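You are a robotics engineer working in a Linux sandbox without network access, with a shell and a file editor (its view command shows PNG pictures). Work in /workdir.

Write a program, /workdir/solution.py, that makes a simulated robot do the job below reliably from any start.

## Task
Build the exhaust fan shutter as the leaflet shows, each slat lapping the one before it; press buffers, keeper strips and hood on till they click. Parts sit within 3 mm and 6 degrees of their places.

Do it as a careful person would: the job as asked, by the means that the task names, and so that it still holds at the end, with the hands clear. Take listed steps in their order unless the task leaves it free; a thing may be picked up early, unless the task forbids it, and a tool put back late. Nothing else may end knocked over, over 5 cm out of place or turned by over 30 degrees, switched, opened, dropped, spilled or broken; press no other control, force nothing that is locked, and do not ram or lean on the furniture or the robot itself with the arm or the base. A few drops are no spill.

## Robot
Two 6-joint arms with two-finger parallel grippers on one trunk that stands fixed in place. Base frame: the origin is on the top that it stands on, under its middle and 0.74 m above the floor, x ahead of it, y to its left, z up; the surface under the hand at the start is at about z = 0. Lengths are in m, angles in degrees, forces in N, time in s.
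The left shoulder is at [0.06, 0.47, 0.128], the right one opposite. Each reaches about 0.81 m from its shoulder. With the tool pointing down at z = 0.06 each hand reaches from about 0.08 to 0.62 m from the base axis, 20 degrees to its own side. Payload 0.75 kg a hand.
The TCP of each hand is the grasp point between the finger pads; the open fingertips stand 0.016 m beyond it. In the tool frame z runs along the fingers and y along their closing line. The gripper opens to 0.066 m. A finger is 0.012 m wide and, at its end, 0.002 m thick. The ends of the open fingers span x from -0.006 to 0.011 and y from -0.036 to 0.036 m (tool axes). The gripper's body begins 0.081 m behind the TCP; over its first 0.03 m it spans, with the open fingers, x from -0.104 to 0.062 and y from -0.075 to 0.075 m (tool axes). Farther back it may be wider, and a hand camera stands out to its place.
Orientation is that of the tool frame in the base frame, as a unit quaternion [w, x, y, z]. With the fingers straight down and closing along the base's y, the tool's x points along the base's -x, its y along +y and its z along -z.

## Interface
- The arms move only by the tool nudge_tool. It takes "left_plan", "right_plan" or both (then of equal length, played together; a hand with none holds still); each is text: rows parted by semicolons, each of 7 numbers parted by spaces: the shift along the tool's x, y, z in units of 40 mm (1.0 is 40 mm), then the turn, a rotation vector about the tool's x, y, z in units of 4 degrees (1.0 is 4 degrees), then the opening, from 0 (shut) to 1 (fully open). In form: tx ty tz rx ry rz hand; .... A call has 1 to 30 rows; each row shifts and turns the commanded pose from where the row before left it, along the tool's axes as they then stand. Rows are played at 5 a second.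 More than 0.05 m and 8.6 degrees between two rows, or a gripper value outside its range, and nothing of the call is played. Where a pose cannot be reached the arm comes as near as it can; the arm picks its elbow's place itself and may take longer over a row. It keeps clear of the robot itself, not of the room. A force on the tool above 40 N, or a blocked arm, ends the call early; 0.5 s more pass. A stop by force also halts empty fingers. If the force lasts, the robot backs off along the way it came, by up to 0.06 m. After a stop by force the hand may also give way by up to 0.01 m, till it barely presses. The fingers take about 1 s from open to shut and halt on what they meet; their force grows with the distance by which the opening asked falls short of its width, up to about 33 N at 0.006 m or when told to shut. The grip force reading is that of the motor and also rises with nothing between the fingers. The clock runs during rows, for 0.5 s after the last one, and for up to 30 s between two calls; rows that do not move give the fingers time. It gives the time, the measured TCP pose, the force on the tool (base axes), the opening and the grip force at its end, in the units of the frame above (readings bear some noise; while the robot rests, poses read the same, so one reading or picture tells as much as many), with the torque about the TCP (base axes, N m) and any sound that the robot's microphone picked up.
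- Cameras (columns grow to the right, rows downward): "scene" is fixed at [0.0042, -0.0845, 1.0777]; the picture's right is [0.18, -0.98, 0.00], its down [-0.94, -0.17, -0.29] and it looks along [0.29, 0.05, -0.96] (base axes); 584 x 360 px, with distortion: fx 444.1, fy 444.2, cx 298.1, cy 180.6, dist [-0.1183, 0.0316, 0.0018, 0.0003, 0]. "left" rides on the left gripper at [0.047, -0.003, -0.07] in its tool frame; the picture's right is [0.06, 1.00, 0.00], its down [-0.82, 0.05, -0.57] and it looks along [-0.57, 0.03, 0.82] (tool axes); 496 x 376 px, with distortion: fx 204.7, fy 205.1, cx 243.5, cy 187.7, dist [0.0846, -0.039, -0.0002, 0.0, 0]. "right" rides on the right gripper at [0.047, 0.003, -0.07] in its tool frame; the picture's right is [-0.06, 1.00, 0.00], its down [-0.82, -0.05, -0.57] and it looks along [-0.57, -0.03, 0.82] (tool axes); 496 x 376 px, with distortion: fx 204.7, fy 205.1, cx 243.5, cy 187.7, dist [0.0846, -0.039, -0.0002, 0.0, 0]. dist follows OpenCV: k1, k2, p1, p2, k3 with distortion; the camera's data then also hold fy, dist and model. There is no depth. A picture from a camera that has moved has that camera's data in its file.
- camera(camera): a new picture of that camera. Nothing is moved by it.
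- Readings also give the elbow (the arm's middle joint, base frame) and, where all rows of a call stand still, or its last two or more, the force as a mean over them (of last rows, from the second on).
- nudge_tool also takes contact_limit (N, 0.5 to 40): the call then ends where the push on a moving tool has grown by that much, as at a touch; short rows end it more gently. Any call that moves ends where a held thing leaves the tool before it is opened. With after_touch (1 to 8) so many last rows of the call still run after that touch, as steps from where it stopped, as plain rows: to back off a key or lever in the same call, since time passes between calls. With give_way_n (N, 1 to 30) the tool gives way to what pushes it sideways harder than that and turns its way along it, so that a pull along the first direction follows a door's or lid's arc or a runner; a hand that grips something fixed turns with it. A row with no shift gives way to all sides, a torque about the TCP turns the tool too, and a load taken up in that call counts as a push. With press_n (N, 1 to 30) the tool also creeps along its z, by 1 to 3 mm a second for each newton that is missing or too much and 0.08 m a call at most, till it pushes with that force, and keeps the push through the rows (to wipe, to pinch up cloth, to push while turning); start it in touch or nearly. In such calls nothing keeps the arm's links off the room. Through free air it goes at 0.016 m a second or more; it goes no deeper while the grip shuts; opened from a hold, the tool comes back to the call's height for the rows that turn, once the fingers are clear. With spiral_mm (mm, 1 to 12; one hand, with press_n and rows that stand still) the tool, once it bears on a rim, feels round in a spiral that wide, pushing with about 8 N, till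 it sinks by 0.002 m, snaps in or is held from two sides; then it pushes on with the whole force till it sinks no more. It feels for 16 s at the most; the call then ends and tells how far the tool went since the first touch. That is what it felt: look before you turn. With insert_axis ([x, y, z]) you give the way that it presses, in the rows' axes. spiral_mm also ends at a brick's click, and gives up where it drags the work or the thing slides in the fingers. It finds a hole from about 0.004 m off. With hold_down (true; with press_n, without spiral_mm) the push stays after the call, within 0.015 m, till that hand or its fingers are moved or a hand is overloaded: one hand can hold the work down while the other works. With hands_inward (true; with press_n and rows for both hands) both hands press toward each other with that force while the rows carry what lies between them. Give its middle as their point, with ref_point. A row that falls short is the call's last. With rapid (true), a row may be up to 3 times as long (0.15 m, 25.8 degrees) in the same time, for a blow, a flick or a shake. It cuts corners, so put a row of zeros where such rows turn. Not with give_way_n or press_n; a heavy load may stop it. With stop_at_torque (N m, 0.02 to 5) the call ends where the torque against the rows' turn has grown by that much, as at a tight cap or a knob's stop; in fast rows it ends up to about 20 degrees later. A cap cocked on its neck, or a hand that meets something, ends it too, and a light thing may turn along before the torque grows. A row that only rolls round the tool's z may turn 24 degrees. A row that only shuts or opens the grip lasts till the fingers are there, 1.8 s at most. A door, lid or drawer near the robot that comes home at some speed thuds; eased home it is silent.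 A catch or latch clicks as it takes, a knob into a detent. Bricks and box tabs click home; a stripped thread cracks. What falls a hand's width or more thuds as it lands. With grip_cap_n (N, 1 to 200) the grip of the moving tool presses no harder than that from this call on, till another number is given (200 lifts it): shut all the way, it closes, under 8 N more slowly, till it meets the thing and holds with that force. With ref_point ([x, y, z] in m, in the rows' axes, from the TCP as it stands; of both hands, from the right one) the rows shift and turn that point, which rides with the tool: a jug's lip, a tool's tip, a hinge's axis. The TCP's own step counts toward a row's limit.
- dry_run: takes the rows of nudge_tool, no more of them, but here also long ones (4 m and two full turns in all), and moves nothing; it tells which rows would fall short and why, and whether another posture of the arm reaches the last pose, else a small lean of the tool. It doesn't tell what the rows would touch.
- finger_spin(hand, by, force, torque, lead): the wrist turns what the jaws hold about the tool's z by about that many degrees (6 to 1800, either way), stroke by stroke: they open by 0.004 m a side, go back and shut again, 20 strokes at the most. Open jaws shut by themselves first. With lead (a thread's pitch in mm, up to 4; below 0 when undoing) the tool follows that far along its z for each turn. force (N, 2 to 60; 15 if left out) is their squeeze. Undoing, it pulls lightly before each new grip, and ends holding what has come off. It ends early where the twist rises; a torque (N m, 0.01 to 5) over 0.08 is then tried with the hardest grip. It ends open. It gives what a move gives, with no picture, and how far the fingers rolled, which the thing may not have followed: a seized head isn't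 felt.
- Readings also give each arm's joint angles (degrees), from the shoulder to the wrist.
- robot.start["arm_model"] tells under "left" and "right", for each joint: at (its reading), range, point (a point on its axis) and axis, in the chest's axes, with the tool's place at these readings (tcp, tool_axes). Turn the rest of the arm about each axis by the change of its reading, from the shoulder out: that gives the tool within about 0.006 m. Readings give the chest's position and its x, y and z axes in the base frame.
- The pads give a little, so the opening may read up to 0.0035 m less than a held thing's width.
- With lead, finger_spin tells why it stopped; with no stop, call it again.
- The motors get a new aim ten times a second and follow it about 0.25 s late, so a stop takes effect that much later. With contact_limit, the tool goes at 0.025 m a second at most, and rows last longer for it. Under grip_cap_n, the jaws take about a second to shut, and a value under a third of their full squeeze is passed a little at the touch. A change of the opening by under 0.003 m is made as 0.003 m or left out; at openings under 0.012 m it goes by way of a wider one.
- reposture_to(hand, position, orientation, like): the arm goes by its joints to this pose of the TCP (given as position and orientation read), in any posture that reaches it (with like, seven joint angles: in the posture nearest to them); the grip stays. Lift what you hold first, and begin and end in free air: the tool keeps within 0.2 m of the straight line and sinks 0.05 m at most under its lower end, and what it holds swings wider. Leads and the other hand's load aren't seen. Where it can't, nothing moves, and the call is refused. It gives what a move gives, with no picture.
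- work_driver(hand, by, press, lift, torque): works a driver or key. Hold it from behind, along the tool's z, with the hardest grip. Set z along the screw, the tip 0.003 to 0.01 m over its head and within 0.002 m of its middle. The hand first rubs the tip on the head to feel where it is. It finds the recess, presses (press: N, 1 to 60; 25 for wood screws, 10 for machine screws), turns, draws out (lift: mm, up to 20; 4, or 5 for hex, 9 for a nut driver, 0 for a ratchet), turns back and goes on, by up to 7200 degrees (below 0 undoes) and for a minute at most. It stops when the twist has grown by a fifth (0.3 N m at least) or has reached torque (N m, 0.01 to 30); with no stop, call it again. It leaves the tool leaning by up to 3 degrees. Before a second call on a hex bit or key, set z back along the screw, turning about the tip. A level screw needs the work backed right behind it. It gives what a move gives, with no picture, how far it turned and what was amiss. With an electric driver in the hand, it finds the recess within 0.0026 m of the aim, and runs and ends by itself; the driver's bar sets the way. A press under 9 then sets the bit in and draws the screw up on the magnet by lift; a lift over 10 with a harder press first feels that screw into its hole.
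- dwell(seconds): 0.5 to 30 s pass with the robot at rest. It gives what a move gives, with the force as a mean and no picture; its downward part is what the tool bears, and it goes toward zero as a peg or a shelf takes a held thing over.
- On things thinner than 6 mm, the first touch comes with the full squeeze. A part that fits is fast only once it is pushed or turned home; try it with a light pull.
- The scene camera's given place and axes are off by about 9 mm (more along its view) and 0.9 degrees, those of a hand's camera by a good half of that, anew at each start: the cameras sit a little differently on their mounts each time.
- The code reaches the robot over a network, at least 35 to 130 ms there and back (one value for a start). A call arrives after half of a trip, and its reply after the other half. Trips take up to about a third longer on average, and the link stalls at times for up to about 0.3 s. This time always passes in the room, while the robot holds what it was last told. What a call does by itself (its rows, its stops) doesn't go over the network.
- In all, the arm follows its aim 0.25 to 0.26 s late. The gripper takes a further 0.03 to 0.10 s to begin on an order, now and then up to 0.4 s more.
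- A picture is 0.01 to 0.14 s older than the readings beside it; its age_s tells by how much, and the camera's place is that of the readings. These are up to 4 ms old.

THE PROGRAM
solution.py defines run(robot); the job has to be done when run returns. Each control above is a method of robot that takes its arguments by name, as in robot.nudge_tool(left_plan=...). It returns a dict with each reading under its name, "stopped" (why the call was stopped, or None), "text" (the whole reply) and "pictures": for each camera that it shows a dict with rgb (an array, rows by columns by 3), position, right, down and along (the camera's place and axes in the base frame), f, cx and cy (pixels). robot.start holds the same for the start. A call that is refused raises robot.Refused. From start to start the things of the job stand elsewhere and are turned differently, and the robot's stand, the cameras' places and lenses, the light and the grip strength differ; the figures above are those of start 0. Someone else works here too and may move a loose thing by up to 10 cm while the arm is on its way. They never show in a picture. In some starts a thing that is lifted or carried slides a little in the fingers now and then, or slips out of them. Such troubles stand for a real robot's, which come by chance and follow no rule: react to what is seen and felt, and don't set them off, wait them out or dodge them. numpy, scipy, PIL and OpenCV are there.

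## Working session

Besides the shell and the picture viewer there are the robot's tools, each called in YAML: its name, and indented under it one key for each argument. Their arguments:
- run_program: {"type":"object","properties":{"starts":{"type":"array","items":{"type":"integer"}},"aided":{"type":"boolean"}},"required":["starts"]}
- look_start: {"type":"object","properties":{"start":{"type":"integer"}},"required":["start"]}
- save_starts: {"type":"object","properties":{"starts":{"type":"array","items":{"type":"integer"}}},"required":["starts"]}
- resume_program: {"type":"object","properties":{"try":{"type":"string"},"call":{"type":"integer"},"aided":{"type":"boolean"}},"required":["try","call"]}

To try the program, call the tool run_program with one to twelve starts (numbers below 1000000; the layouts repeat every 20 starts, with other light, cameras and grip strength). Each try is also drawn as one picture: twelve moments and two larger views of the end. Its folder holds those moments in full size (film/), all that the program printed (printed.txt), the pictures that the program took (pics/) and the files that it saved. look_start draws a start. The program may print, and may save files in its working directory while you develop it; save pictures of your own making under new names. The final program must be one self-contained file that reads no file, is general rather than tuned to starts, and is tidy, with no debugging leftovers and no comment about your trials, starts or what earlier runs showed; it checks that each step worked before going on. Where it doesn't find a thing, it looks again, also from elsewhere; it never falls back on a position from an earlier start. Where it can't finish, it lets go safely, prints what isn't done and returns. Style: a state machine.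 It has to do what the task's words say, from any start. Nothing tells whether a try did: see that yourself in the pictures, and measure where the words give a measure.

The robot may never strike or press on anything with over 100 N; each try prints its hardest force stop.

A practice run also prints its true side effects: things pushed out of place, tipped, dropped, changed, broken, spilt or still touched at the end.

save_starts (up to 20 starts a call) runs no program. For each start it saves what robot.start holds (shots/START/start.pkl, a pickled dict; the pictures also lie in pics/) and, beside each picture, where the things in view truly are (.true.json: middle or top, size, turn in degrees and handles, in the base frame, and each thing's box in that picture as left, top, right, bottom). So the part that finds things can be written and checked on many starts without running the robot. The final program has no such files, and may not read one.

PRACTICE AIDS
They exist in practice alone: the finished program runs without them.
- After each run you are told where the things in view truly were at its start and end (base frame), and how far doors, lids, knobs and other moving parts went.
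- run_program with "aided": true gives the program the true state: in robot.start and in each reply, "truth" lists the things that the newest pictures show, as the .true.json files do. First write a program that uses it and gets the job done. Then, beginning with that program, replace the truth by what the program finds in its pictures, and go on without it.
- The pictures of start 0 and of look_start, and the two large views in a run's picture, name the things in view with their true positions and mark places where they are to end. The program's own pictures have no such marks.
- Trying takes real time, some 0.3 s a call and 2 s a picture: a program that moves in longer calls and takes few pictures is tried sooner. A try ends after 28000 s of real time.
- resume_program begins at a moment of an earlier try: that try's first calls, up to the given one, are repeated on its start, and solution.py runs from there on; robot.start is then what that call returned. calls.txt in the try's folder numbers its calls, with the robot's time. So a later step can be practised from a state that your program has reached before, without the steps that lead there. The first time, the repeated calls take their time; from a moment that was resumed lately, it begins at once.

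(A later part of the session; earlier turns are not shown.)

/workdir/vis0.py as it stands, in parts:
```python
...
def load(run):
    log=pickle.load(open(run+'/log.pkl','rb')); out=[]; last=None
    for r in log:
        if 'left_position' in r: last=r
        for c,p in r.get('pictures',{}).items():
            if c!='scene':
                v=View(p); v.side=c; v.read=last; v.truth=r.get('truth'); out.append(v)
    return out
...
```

```bash
cd /workdir; ls -la . src runs v | head -100; cat lib0.py; cat src/geom.py
```

```text
.:
total 124
drwxr-xr-x  8 agent agent 4096 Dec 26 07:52 .
drwxr-xr-x 22 root  root  4096 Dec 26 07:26 ..
-rw-r--r--  1 agent agent 3645 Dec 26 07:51 cal_finger.py
-rw-r--r--  1 agent agent 1680 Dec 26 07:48 cal_frame.py
-rw-r--r--  1 agent agent  392 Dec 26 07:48 cal_frame2.py
-rw-r--r--  1 agent agent  805 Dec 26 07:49 cal_frame3.py
-rw-r--r--  1 agent agent 2137 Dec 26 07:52 cal_parts.py
-rw-r--r--  1 agent agent  667 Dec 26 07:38 crop.py
-rw-r--r--  1 agent agent 4602 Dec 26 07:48 fT.pkl
-rw-r--r--  1 agent agent 5399 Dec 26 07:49 fT2.pkl
-rw-r--r--  1 agent agent 5399 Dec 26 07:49 fT3.pkl
-rw-r--r--  1 agent agent 2265 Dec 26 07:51 fing.pkl
-rw-r--r--  1 agent agent 2215 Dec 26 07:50 kin0.py
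-rw-r--r--  1 agent agent 2711 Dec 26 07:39 lib0.py
-rw-r--r--  1 agent agent  694 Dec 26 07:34 mont.py
-rw-r--r--  1 agent agent 7052 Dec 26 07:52 pT.pkl
drwxr-xr-x  2 agent agent 4096 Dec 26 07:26 pics
drwxr-xr-x  6 agent agent 4096 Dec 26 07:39 runs
-rw-r--r--  1 agent agent  478 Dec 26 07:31 sheet.py
drwxr-xr-x 22 agent agent 4096 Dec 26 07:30 shots
-rw-r--r--  1 agent agent 1739 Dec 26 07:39 solution.py
drwxr-xr-x  2 agent agent 4096 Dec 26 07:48 src
drwxr-xr-x  3 agent agent 4096 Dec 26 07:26 start0
drwxr-xr-x  2 agent agent 4096 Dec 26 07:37 v
-rw-r--r--  1 agent agent 9914 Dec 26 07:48 vis0.py

runs:
total 24
drwxr-xr-x 6 agent agent 4096 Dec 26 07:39 .
drwxr-xr-x 8 agent agent 4096 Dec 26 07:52 ..
drwxr-xr-x 3 agent agent 4096 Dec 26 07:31 002_start1
drwxr-xr-x 4 agent agent 4096 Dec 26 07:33 003_start0
drwxr-xr-x 4 agent agent 4096 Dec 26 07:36 004_start0
drwxr-xr-x 4 agent agent 4096 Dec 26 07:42 005_start7

src:
total 12
drwxr-xr-x 2 agent agent 4096 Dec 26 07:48 .
drwxr-xr-x 8 agent agent 4096 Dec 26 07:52 ..
-rw-r--r-- 1 agent agent 1084 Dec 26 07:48 geom.py

v:
total 21512
drwxr-xr-x 2 agent agent    4096 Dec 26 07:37 .
drwxr-xr-x 8 agent agent    4096 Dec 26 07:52 ..
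-rw-r--r-- 1 agent agent 1231245 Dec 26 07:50 m.png
-rw-r--r-- 1 agent agent 1460865 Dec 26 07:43 m2.png
-rw-r--r-- 1 agent agent 1607872 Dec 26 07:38 m3.png
-rw-r--r-- 1 agent agent 2855059 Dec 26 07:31 sheet_left0.png
-rw-r--r-- 1 agent agent 2810380 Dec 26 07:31 sheet_left1.png
-rw-r--r-- 1 agent agent 2711364 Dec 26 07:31 sheet_right0.png
-rw-r--r-- 1 agent agent 2756748 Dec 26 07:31 sheet_right1.png
-rw-r--r-- 1 agent agent 3322537 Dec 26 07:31 sheet_scene0.png
-rw-r--r-- 1 agent agent 3243283 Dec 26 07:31 sheet_scene1.png
import numpy as np, pickle, time
from scipy.spatial.transform import Rotation as Rot
def qR(q): return Rot.from_quat([q[1],q[2],q[3],q[0]]).as_matrix()
def Rq(R):
    x,y,z,w=Rot.from_matrix(R).as_quat(); return [w,x,y,z]
DOWN=np.diag([-1.,1,-1])
def Rz(d): return Rot.from_euler('z',d,degrees=True).as_matrix()
def Ry(d): return Rot.from_euler('y',d,degrees=True).as_matrix()
def Rx(d): return Rot.from_euler('x',d,degrees=True).as_matrix()
class Arm:
    def __init__(s,robot,side,log):
        s.r=robot; s.side=side; s.log=log
        s.last=robot.start
        s.p=np.array(robot.start[side+'_position']); s.R=qR(robot.start[side+'_orientation']); s.g=robot.start[side+'_gripper_width']/0.066
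        s.g=min(1,max(0,s.g))
    def meas(s): return np.array(s.last[s.side+'_position']),qR(s.last[s.side+'_orientation'])
    def rows(s,p,R,g=None,step=0.03,rstep=7,hold=0):
        g=s.g if g is None else g
        rv=Rot.from_matrix(s.R.T@R).as_rotvec()
        n=int(max(1,np.ceil(np.linalg.norm(p-s.p)/step),np.ceil(np.degrees(np.linalg.norm(rv))/rstep)))
        out=[];Rc=s.R.copy();d=(p-s.p)/n;dR=Rot.from_rotvec(rv/n).as_matrix()
        for i in range(n):
            out.append(list(Rc.T@d/0.04)+list(np.degrees(rv/n)/4)+[g]); Rc=Rc@dR
        out+=[[0]*6+[g]]*hold
        s.p=np.array(p,float);s.R=R.copy();s.g=g
        return out
    def play(s,rows,**kw):
        for i in range(0,len(rows),30):
            t=';'.join(' '.join('%.5f'%v for v in r) for r in rows[i:i+30])
            s.last=s.r.nudge_tool(**{s.side+'_plan':t},**kw)
            s.log.append(s.last)
        p,R=s.meas()
        print(s.side,'cmd',s.p.round(4),'err',((p-s.p)*1000).round(1),'rot',np.degrees(Rot.from_matrix(R@s.R.T).as_rotvec()).round(2),'F',s.last[s.side+'_wrist_force'],'w',s.last[s.side+'_gripper_width'],s.last['stopped'],list(s.last.get('pictures',{})))
        return s.last
    def go(s,p,R=None,g=None,step=0.03,hold=0,**kw):
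        return s.play(s.rows(np.array(p,float),s.R if R is None else R,g,step=step,hold=hold),**kw)
    def pic(s):
        r=s.r.camera(camera=s.side); s.log.append(r); return r['pictures'][s.side]
L1=np.hypot(0.3,0.06); L2=0.3; L3=0.1997
def ik(side,p,R):
    s=np.array([0.06,0.47 if side=='left' else -0.47,0.128])
    w=np.asarray(p)-R[:,2]*L3-s
    head=np.arctan2(w[1],w[0]); r=np.hypot(w[0],w[1]); d=np.hypot(r,w[2])
    if d>L1+L2-0.012: return None
    el=np.arctan2(w[2],r)-np.arccos((L2**2+d*d-L1**2)/(2*L2*d))
    f=np.array([np.cos(head)*np.cos(el),np.sin(head)*np.cos(el),np.sin(el)])
    pitch=np.degrees(np.arccos(np.clip(f@R[:,2],-1,1)))
    if pitch>122: return None
    return head,pitch
def truth(r,name): return [t for t in r['truth'] if t['name']==name]
import numpy as np
import cv2
from scipy.spatial.transform import Rotation

MM = 0.001
X, Y, Z = np.eye(3)


def unit(v):
    return v / np.linalg.norm(v, axis=-1, keepdims=True)


def rot(vector):
    return Rotation.from_rotvec(vector).as_matrix()


def turn(axis, degrees):
    return rot(np.radians(degrees) * np.asarray(axis, float))


def rotvec(R):
    return Rotation.from_matrix(R).as_rotvec()


def pose(R=None, p=(0, 0, 0)):
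    T = np.eye(4)
    if R is not None:
        T[:3, :3] = R
    T[:3, 3] = p
    return T


def inv(T):
    return pose(T[:3, :3].T, -T[:3, :3].T @ T[:3, 3])


def apply(T, points):
    return np.asarray(points) @ T[:3, :3].T + T[:3, 3]


def nudged(T, d):
    """T shifted by d[:3] and turned by d[3:] about its own origin, both in the outer axes."""
    return pose(rot(d[3:]) @ T[:3, :3], T[:3, 3] + d[:3])


def gap(A, B):
    """The six numbers d for which nudged(B, d) is A."""
    return np.r_[A[:3, 3] - B[:3, 3], rotvec(A[:3, :3] @ B[:3, :3].T)]


def skew(v):
    return np.array([[0, -v[2], v[1]], [v[2], 0, -v[0]], [-v[1], v[0], 0]])
```

```bash
cd /workdir; cat vis0.py; cat cal_frame.py; cat cal_parts.py
```

```text
from src.geom import *
import json,glob,pickle
def prism(axis,lo,hi,profile,mat='a',smooth=False):
    """profile: convex polygon in the other two axes (cyclic order), mm"""
    pr=np.array(profile,float); n=len(pr)
    V=np.zeros((2*n,3)); a,b=(axis+1)%3,(axis+2)%3
    V[:,a]=np.tile(pr[:,0],2); V[:,b]=np.tile(pr[:,1],2); V[:n,axis]=lo; V[n:,axis]=hi
    V*=MM; c=V.mean(0)
    N=[];D=[]
    for i in range(n):
        nn=unit(np.cross(V[(i+1)%n]-V[i],np.eye(3)[axis]))
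        if nn@(V[i]-c)<0: nn=-nn
        N.append(nn);D.append(nn@V[i])
    e=np.eye(3)[axis]*np.sign(hi-lo)
    N+=[-e,e];D+=[-e@V[0],e@V[n]]
    E=[(i,(i+1)%n,i,n) for i in range(n)]+[(n+i,n+(i+1)%n,i,n+1) for i in range(n)]+[(i,n+i,i,(i-1)%n) for i in range(n)]
    return dict(V=V,N=np.array(N),D=np.array(D),E=np.array(E),mat=mat)
def box(x0,x1,y0,y1,z0,z1,mat='a'): return prism(2,z0,z1,[(x0,y0),(x1,y0),(x1,y1),(x0,y1)],mat)
def cyl(axis,lo,hi,a,b,r,mat='a',n=12):
    t=np.arange(n)*2*np.pi/n; r=r*(1+1/np.cos(np.pi/n))/2
    return prism(axis,lo,hi,np.c_[a+r*np.cos(t),b+r*np.sin(t)],mat)
class Shape:
    def __init__(s,solids):
        K=max(len(o['N']) for o in solids)
        s.N=np.array([np.resize(o['N'],(K,3)) for o in solids]); s.D=np.array([np.resize(o['D'],K) for o in solids])
        s.mat=np.array([o['mat'] for o in solids]+['-'])
        s.A=np.vstack([o['V'][o['E'][:,0]] for o in solids]); s.B=np.vstack([o['V'][o['E'][:,1]] for o in solids])
        s.n1=np.vstack([o['N'][o['E'][:,2]] for o in solids]); s.n2=np.vstack([o['N'][o['E'][:,3]] for o in solids])
        s.c=np.array([o['V'].mean(0) for o in solids]); s.lo=np.array([o['V'].min(0) for o in solids]); s.hi=np.array([o['V'].max(0) for o in solids])
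        s.own=np.concatenate([[i]*len(o['E']) for i,o in enumerate(solids)])
    def cast(s,o,d,shrink=0.):
        with np.errstate(all='ignore'):
            a=(s.lo-o)[None]/d[:,None]; b=(s.hi-o)[None]/d[:,None]
            ri,si=np.nonzero(np.minimum(a,b).max(2)<=np.maximum(a,b).min(2))
            den=np.einsum('nkj,nj->nk',s.N[si],d[ri]); t=(s.D-shrink-s.N@o)[si]/den
        tin=np.where(den<0,t,-np.inf); face=tin.argmax(1); tin=tin.max(1); tout=np.where(den>=0,t,np.inf).min(1)
        k=np.nonzero((tin<tout)&(tin>0))[0]; k=k[np.argsort(-tin[k])]
        T=np.full(len(d),np.inf);S=np.full(len(d),-1);Nn=np.zeros((len(d),3))
        T[ri[k]]=tin[k];S[ri[k]]=si[k];Nn[ri[k]]=s.N[si[k],face[k]]
        return T,S,Nn
    def samples(s,view,T,step=5.):
        C=inv(T)@view.T; o=C[:3,3]
        f1=np.einsum('ij,ij->i',s.n1,o-s.A)>0; f2=np.einsum('ij,ij->i',s.n2,o-s.A)>0
        sharp=np.einsum('ij,ij->i',s.n1,s.n2)<0.85
        e=np.nonzero((f1!=f2)|(f1&f2&sharp))[0]
        mid=(s.A[e]+s.B[e])/2; dist=np.linalg.norm(mid-o,axis=1)
        ln=np.linalg.norm(np.cross(s.B[e]-s.A[e],(mid-o)/dist[:,None]),axis=1)/dist*view.f*1.2
        n=np.floor(ln/step+(e*0.618)%1).astype(int)
        e=np.repeat(e,n); fr=(np.arange(len(e))-np.repeat(np.cumsum(n)-n,n)+0.5)/np.repeat(n,n)
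        P=s.A[e]+(s.B[e]-s.A[e])*fr[:,None]
        uv,ok=view.project(apply(T,P)); ok&=view.usable(uv)
        e,fr,P,uv=e[ok],fr[ok],P[ok],uv[ok]
        d=P-o; side=unit(np.cross(d,s.B[e]-s.A[e]))*np.linalg.norm(d,axis=1)[:,None]*0.7/view.f
        t0,_,_=s.cast(o,d,5e-5); t1,s1,n1=s.cast(o,d-side); t2,s2,n2=s.cast(o,d+side)
        h1=o+(d-side)*np.minimum(t1,9)[:,None]; h2=o+(d+side)*np.minimum(t2,9)[:,None]
        crease=np.einsum('ij,ij->i',n1,n2)<0.85
        stepd=np.abs(np.einsum('ij,ij->i',h1-h2,n1))>1.2*MM
        ok=(t0>0.998)&(crease|stepd|(s.mat[s1]!=s.mat[s2]))&((s1==s.own[e])|(s2==s.own[e]))
        e,fr,P,uv,side=e[ok],fr[ok],P[ok],uv[ok],side[ok]
        tan=unit(view.project(apply(T,P+unit(s.B[e]-s.A[e])*1e-4))[0]-uv); nrm=np.c_[-tan[:,1],tan[:,0]]
        nrm*=np.sign(np.einsum('ij,ij->i',view.project(apply(T,P+side))[0]-uv,nrm))[:,None]
        return dict(e=e,fr=fr,P=P,uv=uv,n=nrm,m1=s.mat[s1[ok]],m2=s.mat[s2[ok]],n1=n1[ok]@T[:3,:3].T,n2=n2[ok]@T[:3,:3].T)
class View:
    def __init__(s,pic):
        s.rgb=pic['rgb']; s.f=pic['f']; s.K=np.array([pic['f'],pic['fy']]); s.c=np.array([pic['cx'],pic['cy']]); s.dist=np.array(pic['dist'],float)
        s.T=pose(Rotation.from_matrix(np.c_[pic['right'],pic['down'],pic['along']]).as_matrix(),pic['position']); s.T0=s.T.copy()
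        s.img=cv2.GaussianBlur(np.log(s.rgb.astype(np.float32)+40),(0,0),0.6)
        s.lin=cv2.GaussianBlur(s.rgb.astype(np.float32),(0,0),0.6)
        dark=(cv2.GaussianBlur(s.rgb,(0,0),1).max(2)<62).astype(np.uint8); dark[:130]=0
        dark=cv2.morphologyEx(dark,cv2.MORPH_OPEN,np.ones((5,5)))
        s.free=cv2.dilate(dark,np.ones((11,11)))==0
    def pc(s,Q):
        z=np.maximum(Q[:,2],1e-4); x=Q[:,:2]/z[:,None]; r2=(x*x).sum(1); k1,k2,p1,p2,k3=s.dist
        ok=(Q[:,2]>0.01)&(r2<2.7); r2=np.minimum(r2,3)
        xd=x*(1+r2*(k1+r2*(k2+r2*k3)))[:,None]+np.c_[2*p1*x[:,0]*x[:,1]+p2*(r2+2*x[:,0]**2),p1*(r2+2*x[:,1]**2)+2*p2*x[:,0]*x[:,1]]
        return xd*s.K+s.c,ok
    def project(s,P): return s.pc(apply(inv(s.T),P))
    def rays(s,uv):
        K=np.array([[s.K[0],0,s.c[0]],[0,s.K[1],s.c[1]],[0,0,1]])
        x=cv2.undistortPointsIter(np.asarray(uv,float).reshape(-1,1,2),K,s.dist,None,None,(3,40,1e-9))[:,0]
        return np.c_[x,np.ones(len(x))]@s.T[:3,:3].T
    def usable(s,uv):
        h,w=s.free.shape; i=np.round(np.clip(uv,-1e4,1e4)).astype(int)
        ok=(i[:,0]>3)&(i[:,0]<w-4)&(i[:,1]>3)&(i[:,1]<h-4)
        return ok&s.free[np.clip(i[:,1],0,h-1),np.clip(i[:,0],0,w-1)]
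    def profile(s,S,R,img=None):
        off=np.arange(-R-1,R+1.01,0.5); tan=np.c_[-S['n'][:,1],S['n'][:,0]]; acc=0
        for k in (-1.2,0,1.2):
            g=(S['uv']+k*tan)[:,None]+S['n'][:,None]*off[None,:,None]
            acc=acc+cv2.remap(s.lin if img is None else img,g[...,0].astype(np.float32),g[...,1].astype(np.float32),cv2.INTER_CUBIC,borderMode=cv2.BORDER_REPLICATE)/3
        return off,acc
    def peaks(s,S,R):
        off,p=s.profile(S,R)
        g=np.linalg.norm(p[:,2:]-p[:,:-2],axis=2); lev=p[:,1:-1].mean(2)+40; off=off[1:-1]
        a,b,c=g[:,:-2],g[:,1:-1],g[:,2:]
        pk=(b>a)&(b>=c)
        pos=off[1:-1]+0.25*(a-c)/np.minimum(a-2*b+c,-1e-6)*pk
        st=b/lev[:,1:-1]
        return pos,pk*np.clip((st-0.02)/0.08,0,1)
    def jac(s,T,P,n):
        W=apply(T,P); uv=s.project(W)[0]
        G=np.stack([np.einsum('ij,ij->i',s.project(W+1e-5*a)[0]-uv,n)/1e-5 for a in np.eye(3)],1)
        return np.c_[G,np.cross(W-T[:3,3],G)]
def soft(pos,w,r,sig):
    l=w*np.exp(-0.5*((pos-r[:,None])/sig)**2); t=l.sum(1)
    return (l*pos).sum(1)/(t+1e-9),t/(t+0.15)
def fit(view,shape,T,sig=(0.01,)*3+(0.05,)*3,Rs=(25,8,4),search=4000,rng=np.random.default_rng(0)):
    T0=T.copy(); sig=np.array(sig); Pi=np.diag(1/sig**2)
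    for it,R in enumerate(Rs):
        S=shape.samples(view,T)
        if len(S['P'])<10: return T,0,S
        pos,w=view.peaks(S,R); J=view.jac(T,S['P'],S['n']); d=np.zeros(6); d0=gap(T,T0)
        starts=[d]
        if R>10 and search:
            grid=np.arange(-R,R+1); tab=np.log(0.15+(w[:,:,None]*np.exp(-0.5*((pos[:,:,None]-grid)/3.)**2)).max(1)); tab[:,[0,-1]]=np.log(0.25)
            D=rng.normal(size=(search,6))*sig*rng.uniform(0.3,1.2,(search,1))
            sc=tab[np.arange(len(J)),np.clip(np.round(D@J.T)+R,0,2*R).astype(int)].sum(1)
            starts+=list(D[np.argsort(-sc)[:12]])
        best=None
        for d in starts:
            for sg in ((4,3,3,2,2,1.5,1.5,1) if R>10 else (2,1.5,1,1,0.8,0.8)):
                m,q=soft(pos,w,J@d,sg); q=q/(sg*sg*2)
                d=np.linalg.solve((J.T*q)@J+Pi,(J.T*q)@m-Pi@d0)
            sc=soft(pos,w,J@d,1.)[1].mean()
            if best is None or sc>best[0]: best=(sc,d)
        T=nudged(T,best[1])
    return T,best[0],S
def draw(view,items,sc=2):
    im=cv2.resize(view.rgb,None,fx=sc,fy=sc,interpolation=cv2.INTER_CUBIC)
    for shape,T in items:
        for u,v in shape.samples(view,T,1.5)['uv']:
            cv2.circle(im,(int(round(((u+.5)*sc-.5)*8)),int(round(((v+.5)*sc-.5)*8))),5,(255,0,0),-1,cv2.LINE_AA,3)
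    return im
def sheet(ims,cols,path):
    ims=list(ims)
    while len(ims)%cols: ims.append(ims[0]*0)
    cv2.imwrite(path,np.vstack([np.hstack(ims[i:i+cols]) for i in range(0,len(ims),cols)])[:,:,::-1])
def load(run):
    log=pickle.load(open(run+'/log.pkl','rb')); out=[]; last=None
    for r in log:
        if 'left_position' in r: last=r
        for c,p in r.get('pictures',{}).items():
            if c!='scene':
                v=View(p); v.side=c; v.read=last; v.truth=r.get('truth'); out.append(v)
    return out
def bundle(views,Ts,make,th,free,iters=6,prior=2.0):
    th=dict(th); th0=dict(th)
    for it in range(iters):
        sh=make(th); pert=[make({**th,k:th[k]+0.01}) for k in free]
        H=np.eye(len(free))/prior**2; g=np.array([th0[k]-th[k] for k in free])/prior**2; keep=[];res=[]
        for i,v in enumerate(views):
            S=sh.samples(v,Ts[i],2.5)
            if len(S['P'])<10: keep.append(None); continue
            pos,w=v.peaks(S,5); J=v.jac(Ts[i],S['P'],S['n']); e,fr=S['e'],S['fr'][:,None]
            Jt=np.stack([np.einsum('ij,ij->i',J[:,:3],(p.A[e]*(1-fr)+p.B[e]*fr-S['P'])@Ts[i][:3,:3].T)/0.01 for p in pert],1)
            sg=max(0.7,2-it*0.3)
            m,q=soft(pos,w,np.zeros(len(J)),sg); res.append(np.c_[m,q])
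            A=(J.T*q)@J+np.diag([1e4]*3+[400]*3); B=(J.T*q)@Jt; a=(J.T*q)@m
            H+=(Jt.T*q)@Jt-B.T@np.linalg.solve(A,B); g+=(Jt.T*q)@m-B.T@np.linalg.solve(A,a); keep.append((A,B,a))
        d=np.linalg.solve(H,g)
        for k,x in zip(free,d): th[k]+=x
        for i,k in enumerate(keep):
            if k: Ts[i]=nudged(Ts[i],np.linalg.solve(k[0],k[2]-k[1]@d))
    res=np.vstack(res); sd=np.sqrt(np.diag(np.linalg.inv(H)))
    print('rms',np.sqrt((res[:,0]**2*res[:,1]).sum()/res[:,1].sum()),'inl',res[:,1].mean())
    print(' '.join('%s=%.2f(%.2f)'%(k,th[k],s) for k,s in zip(free,sd)))
    return th
from vis0 import *
F0=dict(xi=70.5,xo=92,xf=106,zf=3,yo=96,yis=72,yih=72,H=35,Hs=22,xl=65,zl=4,xp=83,p0=-46,pitch=27.5,wt=4.8,wb=2.8,zc=32,zp=26,kx=81.5,ky=79,kr=3,kz=43,hx=45,hy=83,hr=3,hz=43,bx=40,by=-79,br=2,bz=28,ox=99,oy=80,orr=2.6)
def frame(t):
    g=type('o',(),t); S=[box(-g.xi,g.xi,-g.yo,-g.yis,0,g.Hs),box(-g.xi,g.xi,g.yih,g.yo,0,g.H)]
    for s in (-1,1):
        S+=[box(s*g.xp,s*g.xo,-g.yo,g.yo,0,g.H),box(s*g.xo,s*g.xf,-g.yo,g.yo,0,g.zf),box(s*g.xi,s*g.xp,-g.yo,g.yo,0,g.zp),box(s*g.xl,s*g.xi,-g.yis,g.yih,0,g.zl)]
        ys=[g.p0+i*g.pitch for i in range(5)]
        for a,b in zip([None]+ys,ys+[None]):
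            pr=[(-g.yo,g.H),(-g.yo,g.zp)] if a is None else [(a+g.wt,g.H),(a+g.wb,g.zc),(a+g.wb,g.zp)]
            pr+=[(g.yo,g.zp),(g.yo,g.H)] if b is None else [(b-g.wb,g.zp),(b-g.wb,g.zc),(b-g.wt,g.H)]
            S.append(prism(0,s*g.xi,s*g.xp,pr))
        S+=[cyl(2,g.H,g.kz,s*g.kx,y,g.kr) for y in (-g.ky,g.ky)]+[cyl(2,g.H,g.hz,s*g.hx,g.hy,g.hr),cyl(2,g.Hs,g.bz,s*g.bx,g.by,g.br)]
        S+=[cyl(2,g.zf,g.zf+0.1,s*g.ox,y,g.orr,'k') for y in (-g.oy,g.oy)]
    return Shape(S)
if __name__=='__main__':
    V=load('runs/005_start7')[2:12]; Ts=[pose(turn(Z,-101),(0.285,0.072,0)) for v in V]
    V2=load('runs/004_start0')[14:]; Ts+=[pose(turn(Z,-86),(0.401,0.094,0)) for v in V2]; V+=V2
    sh=frame(F0); import time
    for i,v in enumerate(V):
        t=time.time(); T,q,S=fit(v,sh,Ts[i],(0.008,)*3+(0.04,)*3); print(i,round(q,2),len(S['P']),(gap(T,Ts[i])*[1e3,1e3,1e3,57.3,57.3,57.3]).round(1),round(time.time()-t,2)); Ts[i]=T
    pickle.dump(Ts,open('fT.pkl','wb'))
    sheet([draw(V[i],[(sh,Ts[i])],1.3) for i in (0,1,2,3,6,8,18,19,23)],3,'v/m.png')
from kin0 import *
def slat(t):
    g=type('o',(),t)
    return Shape([box(-g.L,g.L,g.y0,g.yp,g.z0,g.z1),box(-g.L,g.L,g.y0,g.y1,g.z1,g.zl),cyl(0,-g.L,g.L,g.yp,g.zr,g.rr),cyl(0,g.L,g.Lp,g.yp,g.zp,g.rp,'k'),cyl(0,-g.Lp,-g.L,g.yp,g.zp,g.rp,'k')])
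S0=dict(L=68,Lp=80.5,y0=-18.5,y1=-17,yp=16,z0=-3,z1=-1.6,zl=7,zr=-4.2,rr=2.6,zp=-4.2,rp=2.3)
def screen(t):
    g=type('o',(),t)
    return Shape([box(s*g.xi,s*g.xo,-g.yo,g.yo,0,g.h) for s in (-1,1)]+[box(-g.xi,g.xi,s*g.yi,s*g.yo,0,g.h) for s in (-1,1)]+[box(-g.bx,g.bx,-g.by,g.by,g.b0,g.H),box(-g.xi,g.xi,-g.yi,g.yi,g.b0-0.5,g.b0,'m')])
C0=dict(xo=68.5,yo=70.5,xi=60.5,yi=62.5,h=4,bx=60,by=6,H=16,b0=2)
def hood(t):
    g=type('o',(),t)
    return Shape([box(-g.L,g.L,-g.W,g.W,0,g.h),prism(0,-g.L,g.L,[(g.W,g.h),(g.y1,g.z1),(g.y1i,g.z1),(g.y0i,g.h)]),prism(0,-g.L,g.L,[(g.y1,g.z1),(g.y2,g.H),(g.y2i,g.H),(g.y1i,g.z1)])]+[cyl(2,g.h,g.h+.1,s*g.hx,g.hy,g.hr,'k') for s in (-1,1)])
H0=dict(L=69,W=9,h=8,y1=8,z1=22,y1i=5,y0i=6,y2=1,y2i=-2,H=36,hx=45,hy=0,hr=3.2)
def keeper(t):
    g=type('o',(),t)
    return Shape([box(-g.W,g.W,-g.L,g.L,0,g.h)]+[cyl(2,g.h,g.h+.1,g.hx,s*g.hy,g.hr,'k') for s in (-1,1)])
K0=dict(W=9,L=88,h=12,hx=0,hy=80,hr=3.3)
def board(t):
    g=type('o',(),t); return Shape([box(-g.a,g.a,-g.b,g.b,0,g.h)])
if __name__=='__main__':
    A=load('runs/005_start7'); ims=[]
    jobs=[('slat',slat,S0,A[12:24],pose(turn(Z,-92),(0.262,0.306,0.024)),['Lp','z0']),
      ('screen',screen,C0,A[29:35]+A[39:41]+A[45:49],pose(turn(Z,-90),(0.365,-0.155,0.016)),['yo']),
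      ('hood',hood,H0,A[35:49],pose(turn(Z,-90),(0.475,-0.175,0.009)),['L']),
      ('keeper',keeper,K0,A[49:55],pose(turn(Z,-84),(0.254,-0.315,0.009)),['L'])]
    out={}
    for name,mk,th,V,T0,fix in jobs:
        sh=mk(th); Ts=[]
        for v in V:
            v.free=~(cv2.dilate((~v.free).astype(np.uint8),np.ones((1,1)))>0)
            if name=='keeper': v.free[:148]=True
            T,q,S=fit(v,sh,T0,(0.008,)*3+(0.03,)*3,Rs=(35,8,4),search=20000); Ts.append(T); print(name,round(q,2),len(S['P']),(gap(T,T0)*[1e3,1e3,1e3,57.3,57.3,57.3]).round(1))
        out[name]=Ts
    pickle.dump(out,open('pT.pkl','wb'))
```

```bash
cd /workdir; cat kin0.py; cat cal_finger.py; cat solution.py; cat mont.py crop.py
```

```text
from cal_frame import *
from scipy.optimize import least_squares
np.set_printoptions(linewidth=200,suppress=True,precision=2)
IDX=[0,1,3,4,5,6]
def chain(m,q):
    T=np.eye(4); pts=[];axs=[]
    for k,i in enumerate(IDX):
        a=unit(np.array(m['axis'][i],float)); p=np.array(m['point'][i])+[0,0,0.128]
        pts.append(apply(T,p)); axs.append(T[:3,:3]@a)
        R=turn(a,q[k]-m['at'][i]); T=T@pose(R,p-R@p)
    return T,np.array(pts),np.array(axs)
def tool(r,side):
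    q=r[side+'_orientation']; return pose(Rotation.from_quat([q[1],q[2],q[3],q[0]]).as_matrix(),r[side+'_position'])
def gtorque(m,q,Tt):
    _,p,a=chain(m,q)
    ms=[(1,(p[1]+p[2])/2,0.8),(2,(p[2]+p[3])/2,0.35),(3,(p[3]+p[4])/2,0.35),(4,p[5],0.1),(5,Tt[:3,3]-0.11*Tt[:3,2],0.6)]
    return np.array([sum(a[j]@np.cross(c-p[j],[0,0,-9.81*w]) for k,c,w in ms if k>=j) for j in range(6)])
if __name__=='__main__':
  Ts,th=pickle.load(open('fT3.pkl','rb'))
  for run,sl,TT,Tt in (('runs/005_start7',slice(2,12),Ts[:10],pose(turn(Z,-101),(0.285,0.072,0))),('runs/004_start0',slice(14,99),Ts[10:],pose(turn(Z,-86),(0.401,0.094,0)))):
    V=load(run)[sl]; m=pickle.load(open(run+'/log.pkl','rb'))[0]['arm_model']['left']
    Cs=[Tt@inv(T)@v.T for T,v in zip(TT,V)]
    print((inv(tool(V[0].read,'left'))@V[0].T).round(4).tolist())
    for use in ('mount+off','+base','+grav'):
        def res(x):
            out=[]
            for v,C in zip(V,Cs):
                q=np.array(v.read['left_joint angles'])[IDX]; Tr=tool(v.read,'left')
                dq=x[:6]+(x[18:21]@np.eye(6)[[1,2,4]]*gtorque(m,q,Tr) if use=='+grav' else 0)
                B=nudged(np.eye(4),x[12:18]*np.r_[[1e-3]*3,[1/57.3]*3]*(np.ones(6) if use!='mount+off' else np.array([.1,.1,0,0,0,0.1])))
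                P=B@chain(m,q+dq)[0]@inv(chain(m,q)[0])@v.T@nudged(np.eye(4),x[6:12]*np.r_[[1e-3]*3,[1/57.3]*3])
                out.append(gap(C,P)*[1e3,1e3,1e3,57.3*3,57.3*3,57.3*3])
            return np.r_[np.concatenate(out),x/np.r_[[3]*6,[8]*3,[.5]*3,[5]*3,[1]*3,[1]*3]*0.5]
        s=least_squares(res,np.zeros(21)); r=s.fun[:-21].reshape(-1,6)/[1,1,1,3,3,3]
        print(use,'off',s.x[:6],'mount',s.x[6:12],'base',s.x[12:18],'grav',s.x[18:],'\n rms',r.std(0))
    print(r)
from kin0 import *
# lines of the +y finger (mm, y from the inner face at the tip): A(top tip corner) -> A2 ; A->B ; B->B2
NOM={'left':pose(Rotation.from_matrix([[0.059,-0.8174,-0.573],[0.9983,0.048,0.0343],[-0.0005,-0.574,0.8188]]).as_matrix(),(0.0475,-0.003,-0.070)),
 'right':pose(Rotation.from_matrix([[-0.059,-0.8174,-0.573],[0.9983,-0.048,-0.0343],[0.0005,-0.574,0.8188]]).as_matrix(),(0.0475,0.003,-0.070))}
def lines(x):
    a0=np.array([6,x[0],16]); a1=np.array([x[1],x[2],-14]); b0=np.array([-6+x[7],0,16]); b1=np.array([x[3],x[4],-30]); t0=np.array([6,0,16]); 
    return [(a0,a1,0.06,0.95),(b0,b1,0.06,1),(t0,b0,0.25,0.75)]
def pts(x,w):
    P=[];Tn=[];sg=[]
    for s in (-1,1):
        for k,(a,b,f0,f1) in enumerate(lines(x)):
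            f=np.linspace(f0,f1,14 if k<2 else 4)[:,None]
            P.append((a+(b-a)*f+[0,w/2+x[5],0])*[1,s,1]*MM); Tn.append(np.tile((b-a)*[1,s,1],(len(f),1))); sg+=[s*(1 if k==0 else -1)]*len(f)
    return np.vstack(P),unit(np.vstack(Tn)),np.array(sg)
def tips(v):
    d=(cv2.GaussianBlur(v.rgb,(0,0),1).max(2)<55).astype(np.uint8); d[:110]=0
    d=cv2.morphologyEx(d,cv2.MORPH_OPEN,np.ones((3,3))); n,lab,st,_=cv2.connectedComponentsWithStats(d); out=[]
    for sl in (np.s_[:,100:246],np.s_[:,252:400]):
        m=np.isin(lab,np.nonzero(st[:,4]>4000)[0][1:])[sl]; ys,xs=np.nonzero(m); xs=xs+sl[1].start
        k=np.argmin(ys+0.7*abs(xs-249)); out.append((xs[k],ys[k]))
    return np.array(out,float)
if __name__=='__main__':
    V=load('runs/005_start7'); groups=[[(v,w) for v,w in zip(V[24:29],(49.5,33,16.5,0,66)) if w>20],[(v,w) for v,w in zip(V[-5:],(49.5,33,16.5,0,66)) if w>20]]
    for s in range(20):
        d=pickle.load(open(f'shots/{s}/start.pkl','rb'))
        for side in ('left','right'):
            v=View(d['pictures'][side]); v.side=side; groups.append([(v,66)])
    x=np.array([2,20,16,-6,1,0,0,0.]); M=np.zeros((len(groups),6)); U=np.r_[[1e-3]*3,[1/57.3]*3]
    for i,g in enumerate(groups):
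        v,w=g[-1]; t=tips(v)
        def f(m):
            v.T=nudged(NOM[v.side],np.r_[m,0,0,0]*U); return (v.project(np.array([[6,-w/2-1,16],[6,w/2+1,16]])*MM)[0]-t).ravel()
        M[i,:3]=least_squares(f,np.zeros(3)).x
    for it,R in enumerate((12,10,6,4,3,3,3)):
        obs=[]
        for i,g in enumerate(groups):
            for v,w in g:
                v.T=nudged(NOM[v.side],M[i]*U); P,Tn,sg=pts(x,w); uv=v.project(P)[0]; t=unit(v.project(P+Tn*1e-4)[0]-uv); n=np.c_[t[:,1],-t[:,0]]*sg[:,None]
                off,p=v.profile(dict(uv=uv,n=n),R); p=p.mean(2); gr=(p[:,2:]-p[:,:-2]); k=np.clip(gr.argmax(1),1,gr.shape[1]-2); r=np.arange(len(k))
                a,b,c=gr[r,k-1],gr[r,k],gr[r,k+1]; pos=off[1:-1][k]+np.clip(0.25*(a-c)/np.minimum(a-2*b+c,-1e-6),-.5,.5)
                obs.append((i,v,w,uv+n*pos[:,None],n,b>6))
        def res(z):
            x=z[:8]; M=z[8:].reshape(-1,6); out=[]
            for i,v,w,uv,n,ok in obs:
                v.T=nudged(NOM[v.side],M[i]*U); out.append(((v.project(pts(x,w)[0])[0]-uv)*n).sum(1)*ok)
            return np.r_[np.concatenate(out),(M/[6,6,6,.4,.4,.4]).ravel()*0.3,x[5:]*0.3]
        sp=np.zeros((len(obs)*64+M.size+3,8+M.size)); sp[:,:8]=1
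        for k,o in enumerate(obs): sp[k*64:k*64+64,8+6*o[0]:14+6*o[0]]=1
        sp[len(obs)*64:-3,8:]=np.eye(M.size)
        s=least_squares(res,np.r_[x,M.ravel()],loss='soft_l1',f_scale=0.5,jac_sparsity=sp,max_nfev=15,x_scale='jac'); x=s.x[:8]; M=s.x[8:].reshape(-1,6)
        print(R,x,np.median(abs(s.fun[:len(obs)*64])),M.mean(0),M.std(0))
    print(M[:4]); print(M[16:18]); pickle.dump((x,M),open('fing.pkl','wb'))
    print(np.median(s.fun[:len(obs)*64].reshape(-1,64),0))
import sys; sys.path.insert(0,'/workdir')
exec(open('/workdir/lib0.py').read())
def run(robot):
    log=[robot.start]
    L=Arm(robot,'left',log); R=Arm(robot,'right',log)
    S=robot.start
    for A in (L,R): A.yaw=0
    def goy(A,p,yaw):
        p=np.array(p,float)
        if ik(A.side,p,Rz(yaw)@DOWN) is None: print('skip',p); return False
        n=int(abs(yaw-A.yaw)//100)+1; rows=[]; p0=A.p.copy()
        for i in range(1,n+1): rows+=A.rows(p0+(p-p0)*i/n,Rz(A.yaw+(yaw-A.yaw)*i/n)@DOWN,rstep=8.3)
        A.play(rows); A.yaw=yaw; return True
    def views(A,c,yaws,z,offs):
        for yaw in yaws:
            for (fx,fy) in offs:
                if goy(A,np.array([c[0],c[1],z])+Rz(yaw)@[fx,fy,0],yaw): A.pic()
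    goy(R,[0.3,-0.3,0.15],0)
    c=truth(S,'shutter frame')[0]['centre']
    goy(L,[c[0],c[1],0.15],0)
    views(L,c,(0,-90,-180),0.14,[(0.0,0),(-0.06,0)])
    views(L,c,(-135,-45,45,90),0.13,[(-0.04,0)])
    goy(L,[0.3,0.3,0.15],0)
    c=sorted(t['centre'] for t in truth(S,'shutter slat'))[1]
    views(L,c,(90,0,-90,-180),0.065,[(0.03,0),(-0.04,0.07),(-0.11,0.0)])
    goy(L,[0.3,0.3,0.15],0)
    for g in (0.75,0.5,0.25,0.0,1):
        L.go(L.p,g=g,hold=5); L.pic()
    c=truth(S,'insect screen')[0]['centre']
    views(R,c,(-90,0,90),0.09,[(0.02,0),(-0.09,0.0)])
    c=truth(S,'rain hood')[0]['centre']
    views(R,c,(170,90,45,0,-90),0.085,[(0.02,0),(-0.06,0.0),(-0.12,0.0)])
    c=truth(S,'keeper strip')[1]['centre']
    views(R,c,(-90,0,90),0.06,[(0.02,0),(-0.1,0.0)])
    c=truth(S,'rubber buffer')[0]['centre']
    views(R,c,(90,0),0.055,[(0.03,0),(-0.03,0.0)])
    goy(R,[0.3,-0.3,0.15],0)
    for g in (0.75,0.5,0.25,0.0,1):
        R.go(R.p,g=g,hold=5); R.pic()
    pickle.dump(log,open('log.pkl','wb'))
import sys,cv2,numpy as np,glob
# usage: mont.py out cols scale rot files...
out,cols,sc,rot=sys.argv[1],int(sys.argv[2]),float(sys.argv[3]),int(sys.argv[4])
ims=[]
for f in sys.argv[5:]:
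    im=cv2.imread(f)
    if rot: im=im[::-1,::-1].copy()
    im=cv2.resize(im,None,fx=sc,fy=sc,interpolation=cv2.INTER_CUBIC if sc>1 else cv2.INTER_AREA)
    cv2.putText(im,f.split('/')[-1][:-4],(4,16),0,0.5,(0,255,255),1)
    ims.append(im)
H=max(i.shape[0] for i in ims);W=max(i.shape[1] for i in ims)
ims=[cv2.copyMakeBorder(i,0,H-i.shape[0],0,W-i.shape[1],0) for i in ims]
while len(ims)%cols: ims.append(ims[0]*0)
cv2.imwrite(out,np.vstack([np.hstack(ims[i:i+cols]) for i in range(0,len(ims),cols)]))
import sys,cv2,numpy as np
# usage: crop.py out cols scale  file:x0,y0,x1,y1[,rot] ...
out,cols,sc=sys.argv[1],int(sys.argv[2]),float(sys.argv[3])
ims=[]
for a in sys.argv[4:]:
    f,b=a.split(':'); b=[int(v) for v in b.split(',')]
    im=cv2.imread(f)[b[1]:b[3],b[0]:b[2]]
    im=cv2.resize(im,None,fx=sc,fy=sc,interpolation=cv2.INTER_CUBIC)
    if len(b)>4: im=im[::-1,::-1].copy()
    ims.append(im)
H=max(i.shape[0] for i in ims);W=max(i.shape[1] for i in ims)
ims=[cv2.copyMakeBorder(i,0,H-i.shape[0],0,W-i.shape[1],0) for i in ims]
while len(ims)%cols: ims.append(ims[0]*0)
cv2.imwrite(out,np.vstack([np.hstack(ims[i:i+cols]) for i in range(0,len(ims),cols)]))
```

```bash
cd /workdir; ls start0/pics runs/005_start7 runs/005_start7/film | head -60; python3 -c "
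import pickle
d=pickle.load(open('shots/0/start.pkl','rb'))
print(d.keys())
print(d['text'][:1500])
"; cat shots/0/pics/000_scene.true.json | head -c 3500
```

```text
runs/005_start7:
calls.txt
film
film.png
log.pkl
pics
printed.txt
solution.py

runs/005_start7/film:
00_0s.png
01_12s.png
02_25s.png
03_37s.png
04_49s.png
05_60s.png
06_74s.png
07_86s.png
08_99s.png
09_112s.png
10_124s.png
11_135s.png

start0/pics:
000_left.json
000_left.png
000_right.json
000_right.png
000_scene.json
000_scene.png
dict_keys(['stopped', 'text', 't', 'left_position', 'left_orientation', 'left_wrist_force', 'left_torque', 'left_gripper_width', 'left_grasp_force', 'left_joint angles', 'left_elbow', 'right_position', 'right_orientation', 'right_wrist_force', 'right_torque', 'right_gripper_width', 'right_grasp_force', 'right_joint angles', 'right_elbow', 'chest position', 'chest axes', 'pictures', 'arm_model'])
t: 0.0
left_position: [0.3675, 0.1972, 0.2197]
left_orientation: [-0.005, 0.002, 1.0, 0.005]
left_wrist_force: [0.0, -0.7, 0.4]
left_torque: [-0.01, 0.01, 0.0]
left_gripper_width: 0.066
left_grasp_force: 0.1
left_joint angles: [41.6, 10.7, 0.0, 77.8, 0.0, 92.4, 41.3]
left_elbow: [0.1451, 0.394, 0.412]
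right_position: [0.3203, -0.1459, 0.2193]
right_orientation: [-0.006, -0.002, 1.0, -0.005]
right_wrist_force: [-0.3, 0.6, 0.6]
right_torque: [-0.03, -0.02, 0.01]
right_gripper_width: 0.066
right_grasp_force: 0.1
right_joint angles: [51.2, 11.7, 0.0, 76.5, 0.2, 92.7, 50.9]
right_elbow: [0.135, -0.377, 0.4102]
chest position: [-0.0001, -0.0, 0.128]
chest axes: [[1.0, 0.0, 0.0], [0.0, 1.0, 0.0], [0.0, 0.0, 1.0]]
{"time_s": 0.0, "things": [{"name": "shutter frame", "centre": [0.337, 0.089, 0.022], "size": [0.212, 0.192, 0.043], "yaw": -85.0, "tilt": 0, "foot_top_z": [0.0, 0.043], "box": [205, 122, 296, 205]}, {"name": "shutter slat", "centre": [0.242, 0.31, 0.024], "size": [0.161, 0.037, 0.014], "yaw": -90.0, "tilt": 0, "foot_top_z": [0.017, 0.031], "box": [126, 173, 189, 197]}, {"name": "shutter slat", "centre": [0.306, 0.31, 0.024], "size": [0.161, 0.037, 0.014], "yaw": -90.0, "tilt": 0, "foot_top_z": [0.017, 0.031], "box": [133, 149, 195, 172]}, {"name": "shutter slat", "centre": [0.37, 0.31, 0.024], "size": [0.161, 0.037, 0.014], "yaw": -90.0, "tilt": 0, "foot_top_z": [0.017, 0.031], "box": [140, 126, 200, 148]}, {"name": "shutter slat", "centre": [0.434, 0.31, 0.024], "size": [0.161, 0.037, 0.014], "yaw": -90.0, "tilt": 0, "foot_top_z": [0.017, 0.031], "box": [147, 105, 206, 126]}, {"name": "shutter slat", "centre": [0.498, 0.31, 0.024], "size": [0.161, 0.037, 0.014], "yaw": -90.0, "tilt": 0, "foot_top_z": [0.017, 0.031]}, {"name": "insect screen", "centre": [0.327, -0.14, 0.024], "size": [0.137, 0.141, 0.016], "yaw": -61.0, "tilt": 0, "foot_top_z": [0.016, 0.032], "box": [305, 155, 378, 217]}, {"name": "rubber buffer", "centre": [0.462, -0.103, 0.015], "size": [0.012, 0.012, 0.012], "yaw": -167.0, "tilt": 0, "foot_top_z": [0.009, 0.021]}, {"name": "rubber buffer", "centre":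 [0.285, -0.37, 0.006], "size": [0.012, 0.012, 0.012], "yaw": -96.0, "tilt": 0, "foot_top_z": [0.0, 0.012], "box": [428, 212, 434, 218]}, {"name": "keeper strip", "centre": [0.325, -0.267, 0.015], "size": [0.018, 0.176, 0.012], "yaw": -90.0, "tilt": 0, "foot_top_z": [0.009, 0.021], "box": [384, 174, 397, 227]}, {"name": "keeper strip", "centre": [0.327, -0.415, 0.011], "size": [0.018, 0.176, 0.012], "yaw": -178.0, "tilt": 3, "foot_top_z": [0.0, 0.022], "box": [415, 196, 486, 211]}, {"name": "rain hood", "centre": [0.472, -0.314, 0.016], "size": [0.138, 0.018, 0.036], "yaw": -78.0, "tilt": 105, "foot_top_z": [0.002, 0.029], "box": [395, 131, 444, 147]}, {"name": "trim board", "centre": [0.35, -0.205, 0.008], "size": [0.27, 0.28, 0.016], "yaw": -90.0, "tilt": 0, "foot_top_z": [0.0, 0.016], "box": [305, 120, 425, 244]}, {"name": "slat board", "centre": [0.37, 0.31, 0.011], "size": [0.18, 0.32, 0.021], "yaw": -90.0, "tilt": 0, "foot_top_z": [0.0, 0.021], "box": [121, 86, 215, 204]}, {"name": "brown plug", "centre": [0.525, -0.218, 0.006], "size": [0.012, 0.012, 0.054], "yaw": 0.0, "tilt": 90, "foot_top_z": [0.0, 0.012], "box": [377, 114, 391, 120]}, {"name": "leaflet", "centre": [0.635, 0.075, 0.133], "size": [0.42, 0.193, 0.265], "yaw": -90.0, "tilt": 0, "foot_top_z": [0.0, 0.265], "box": [186, -13, 373, 107]}]}
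```

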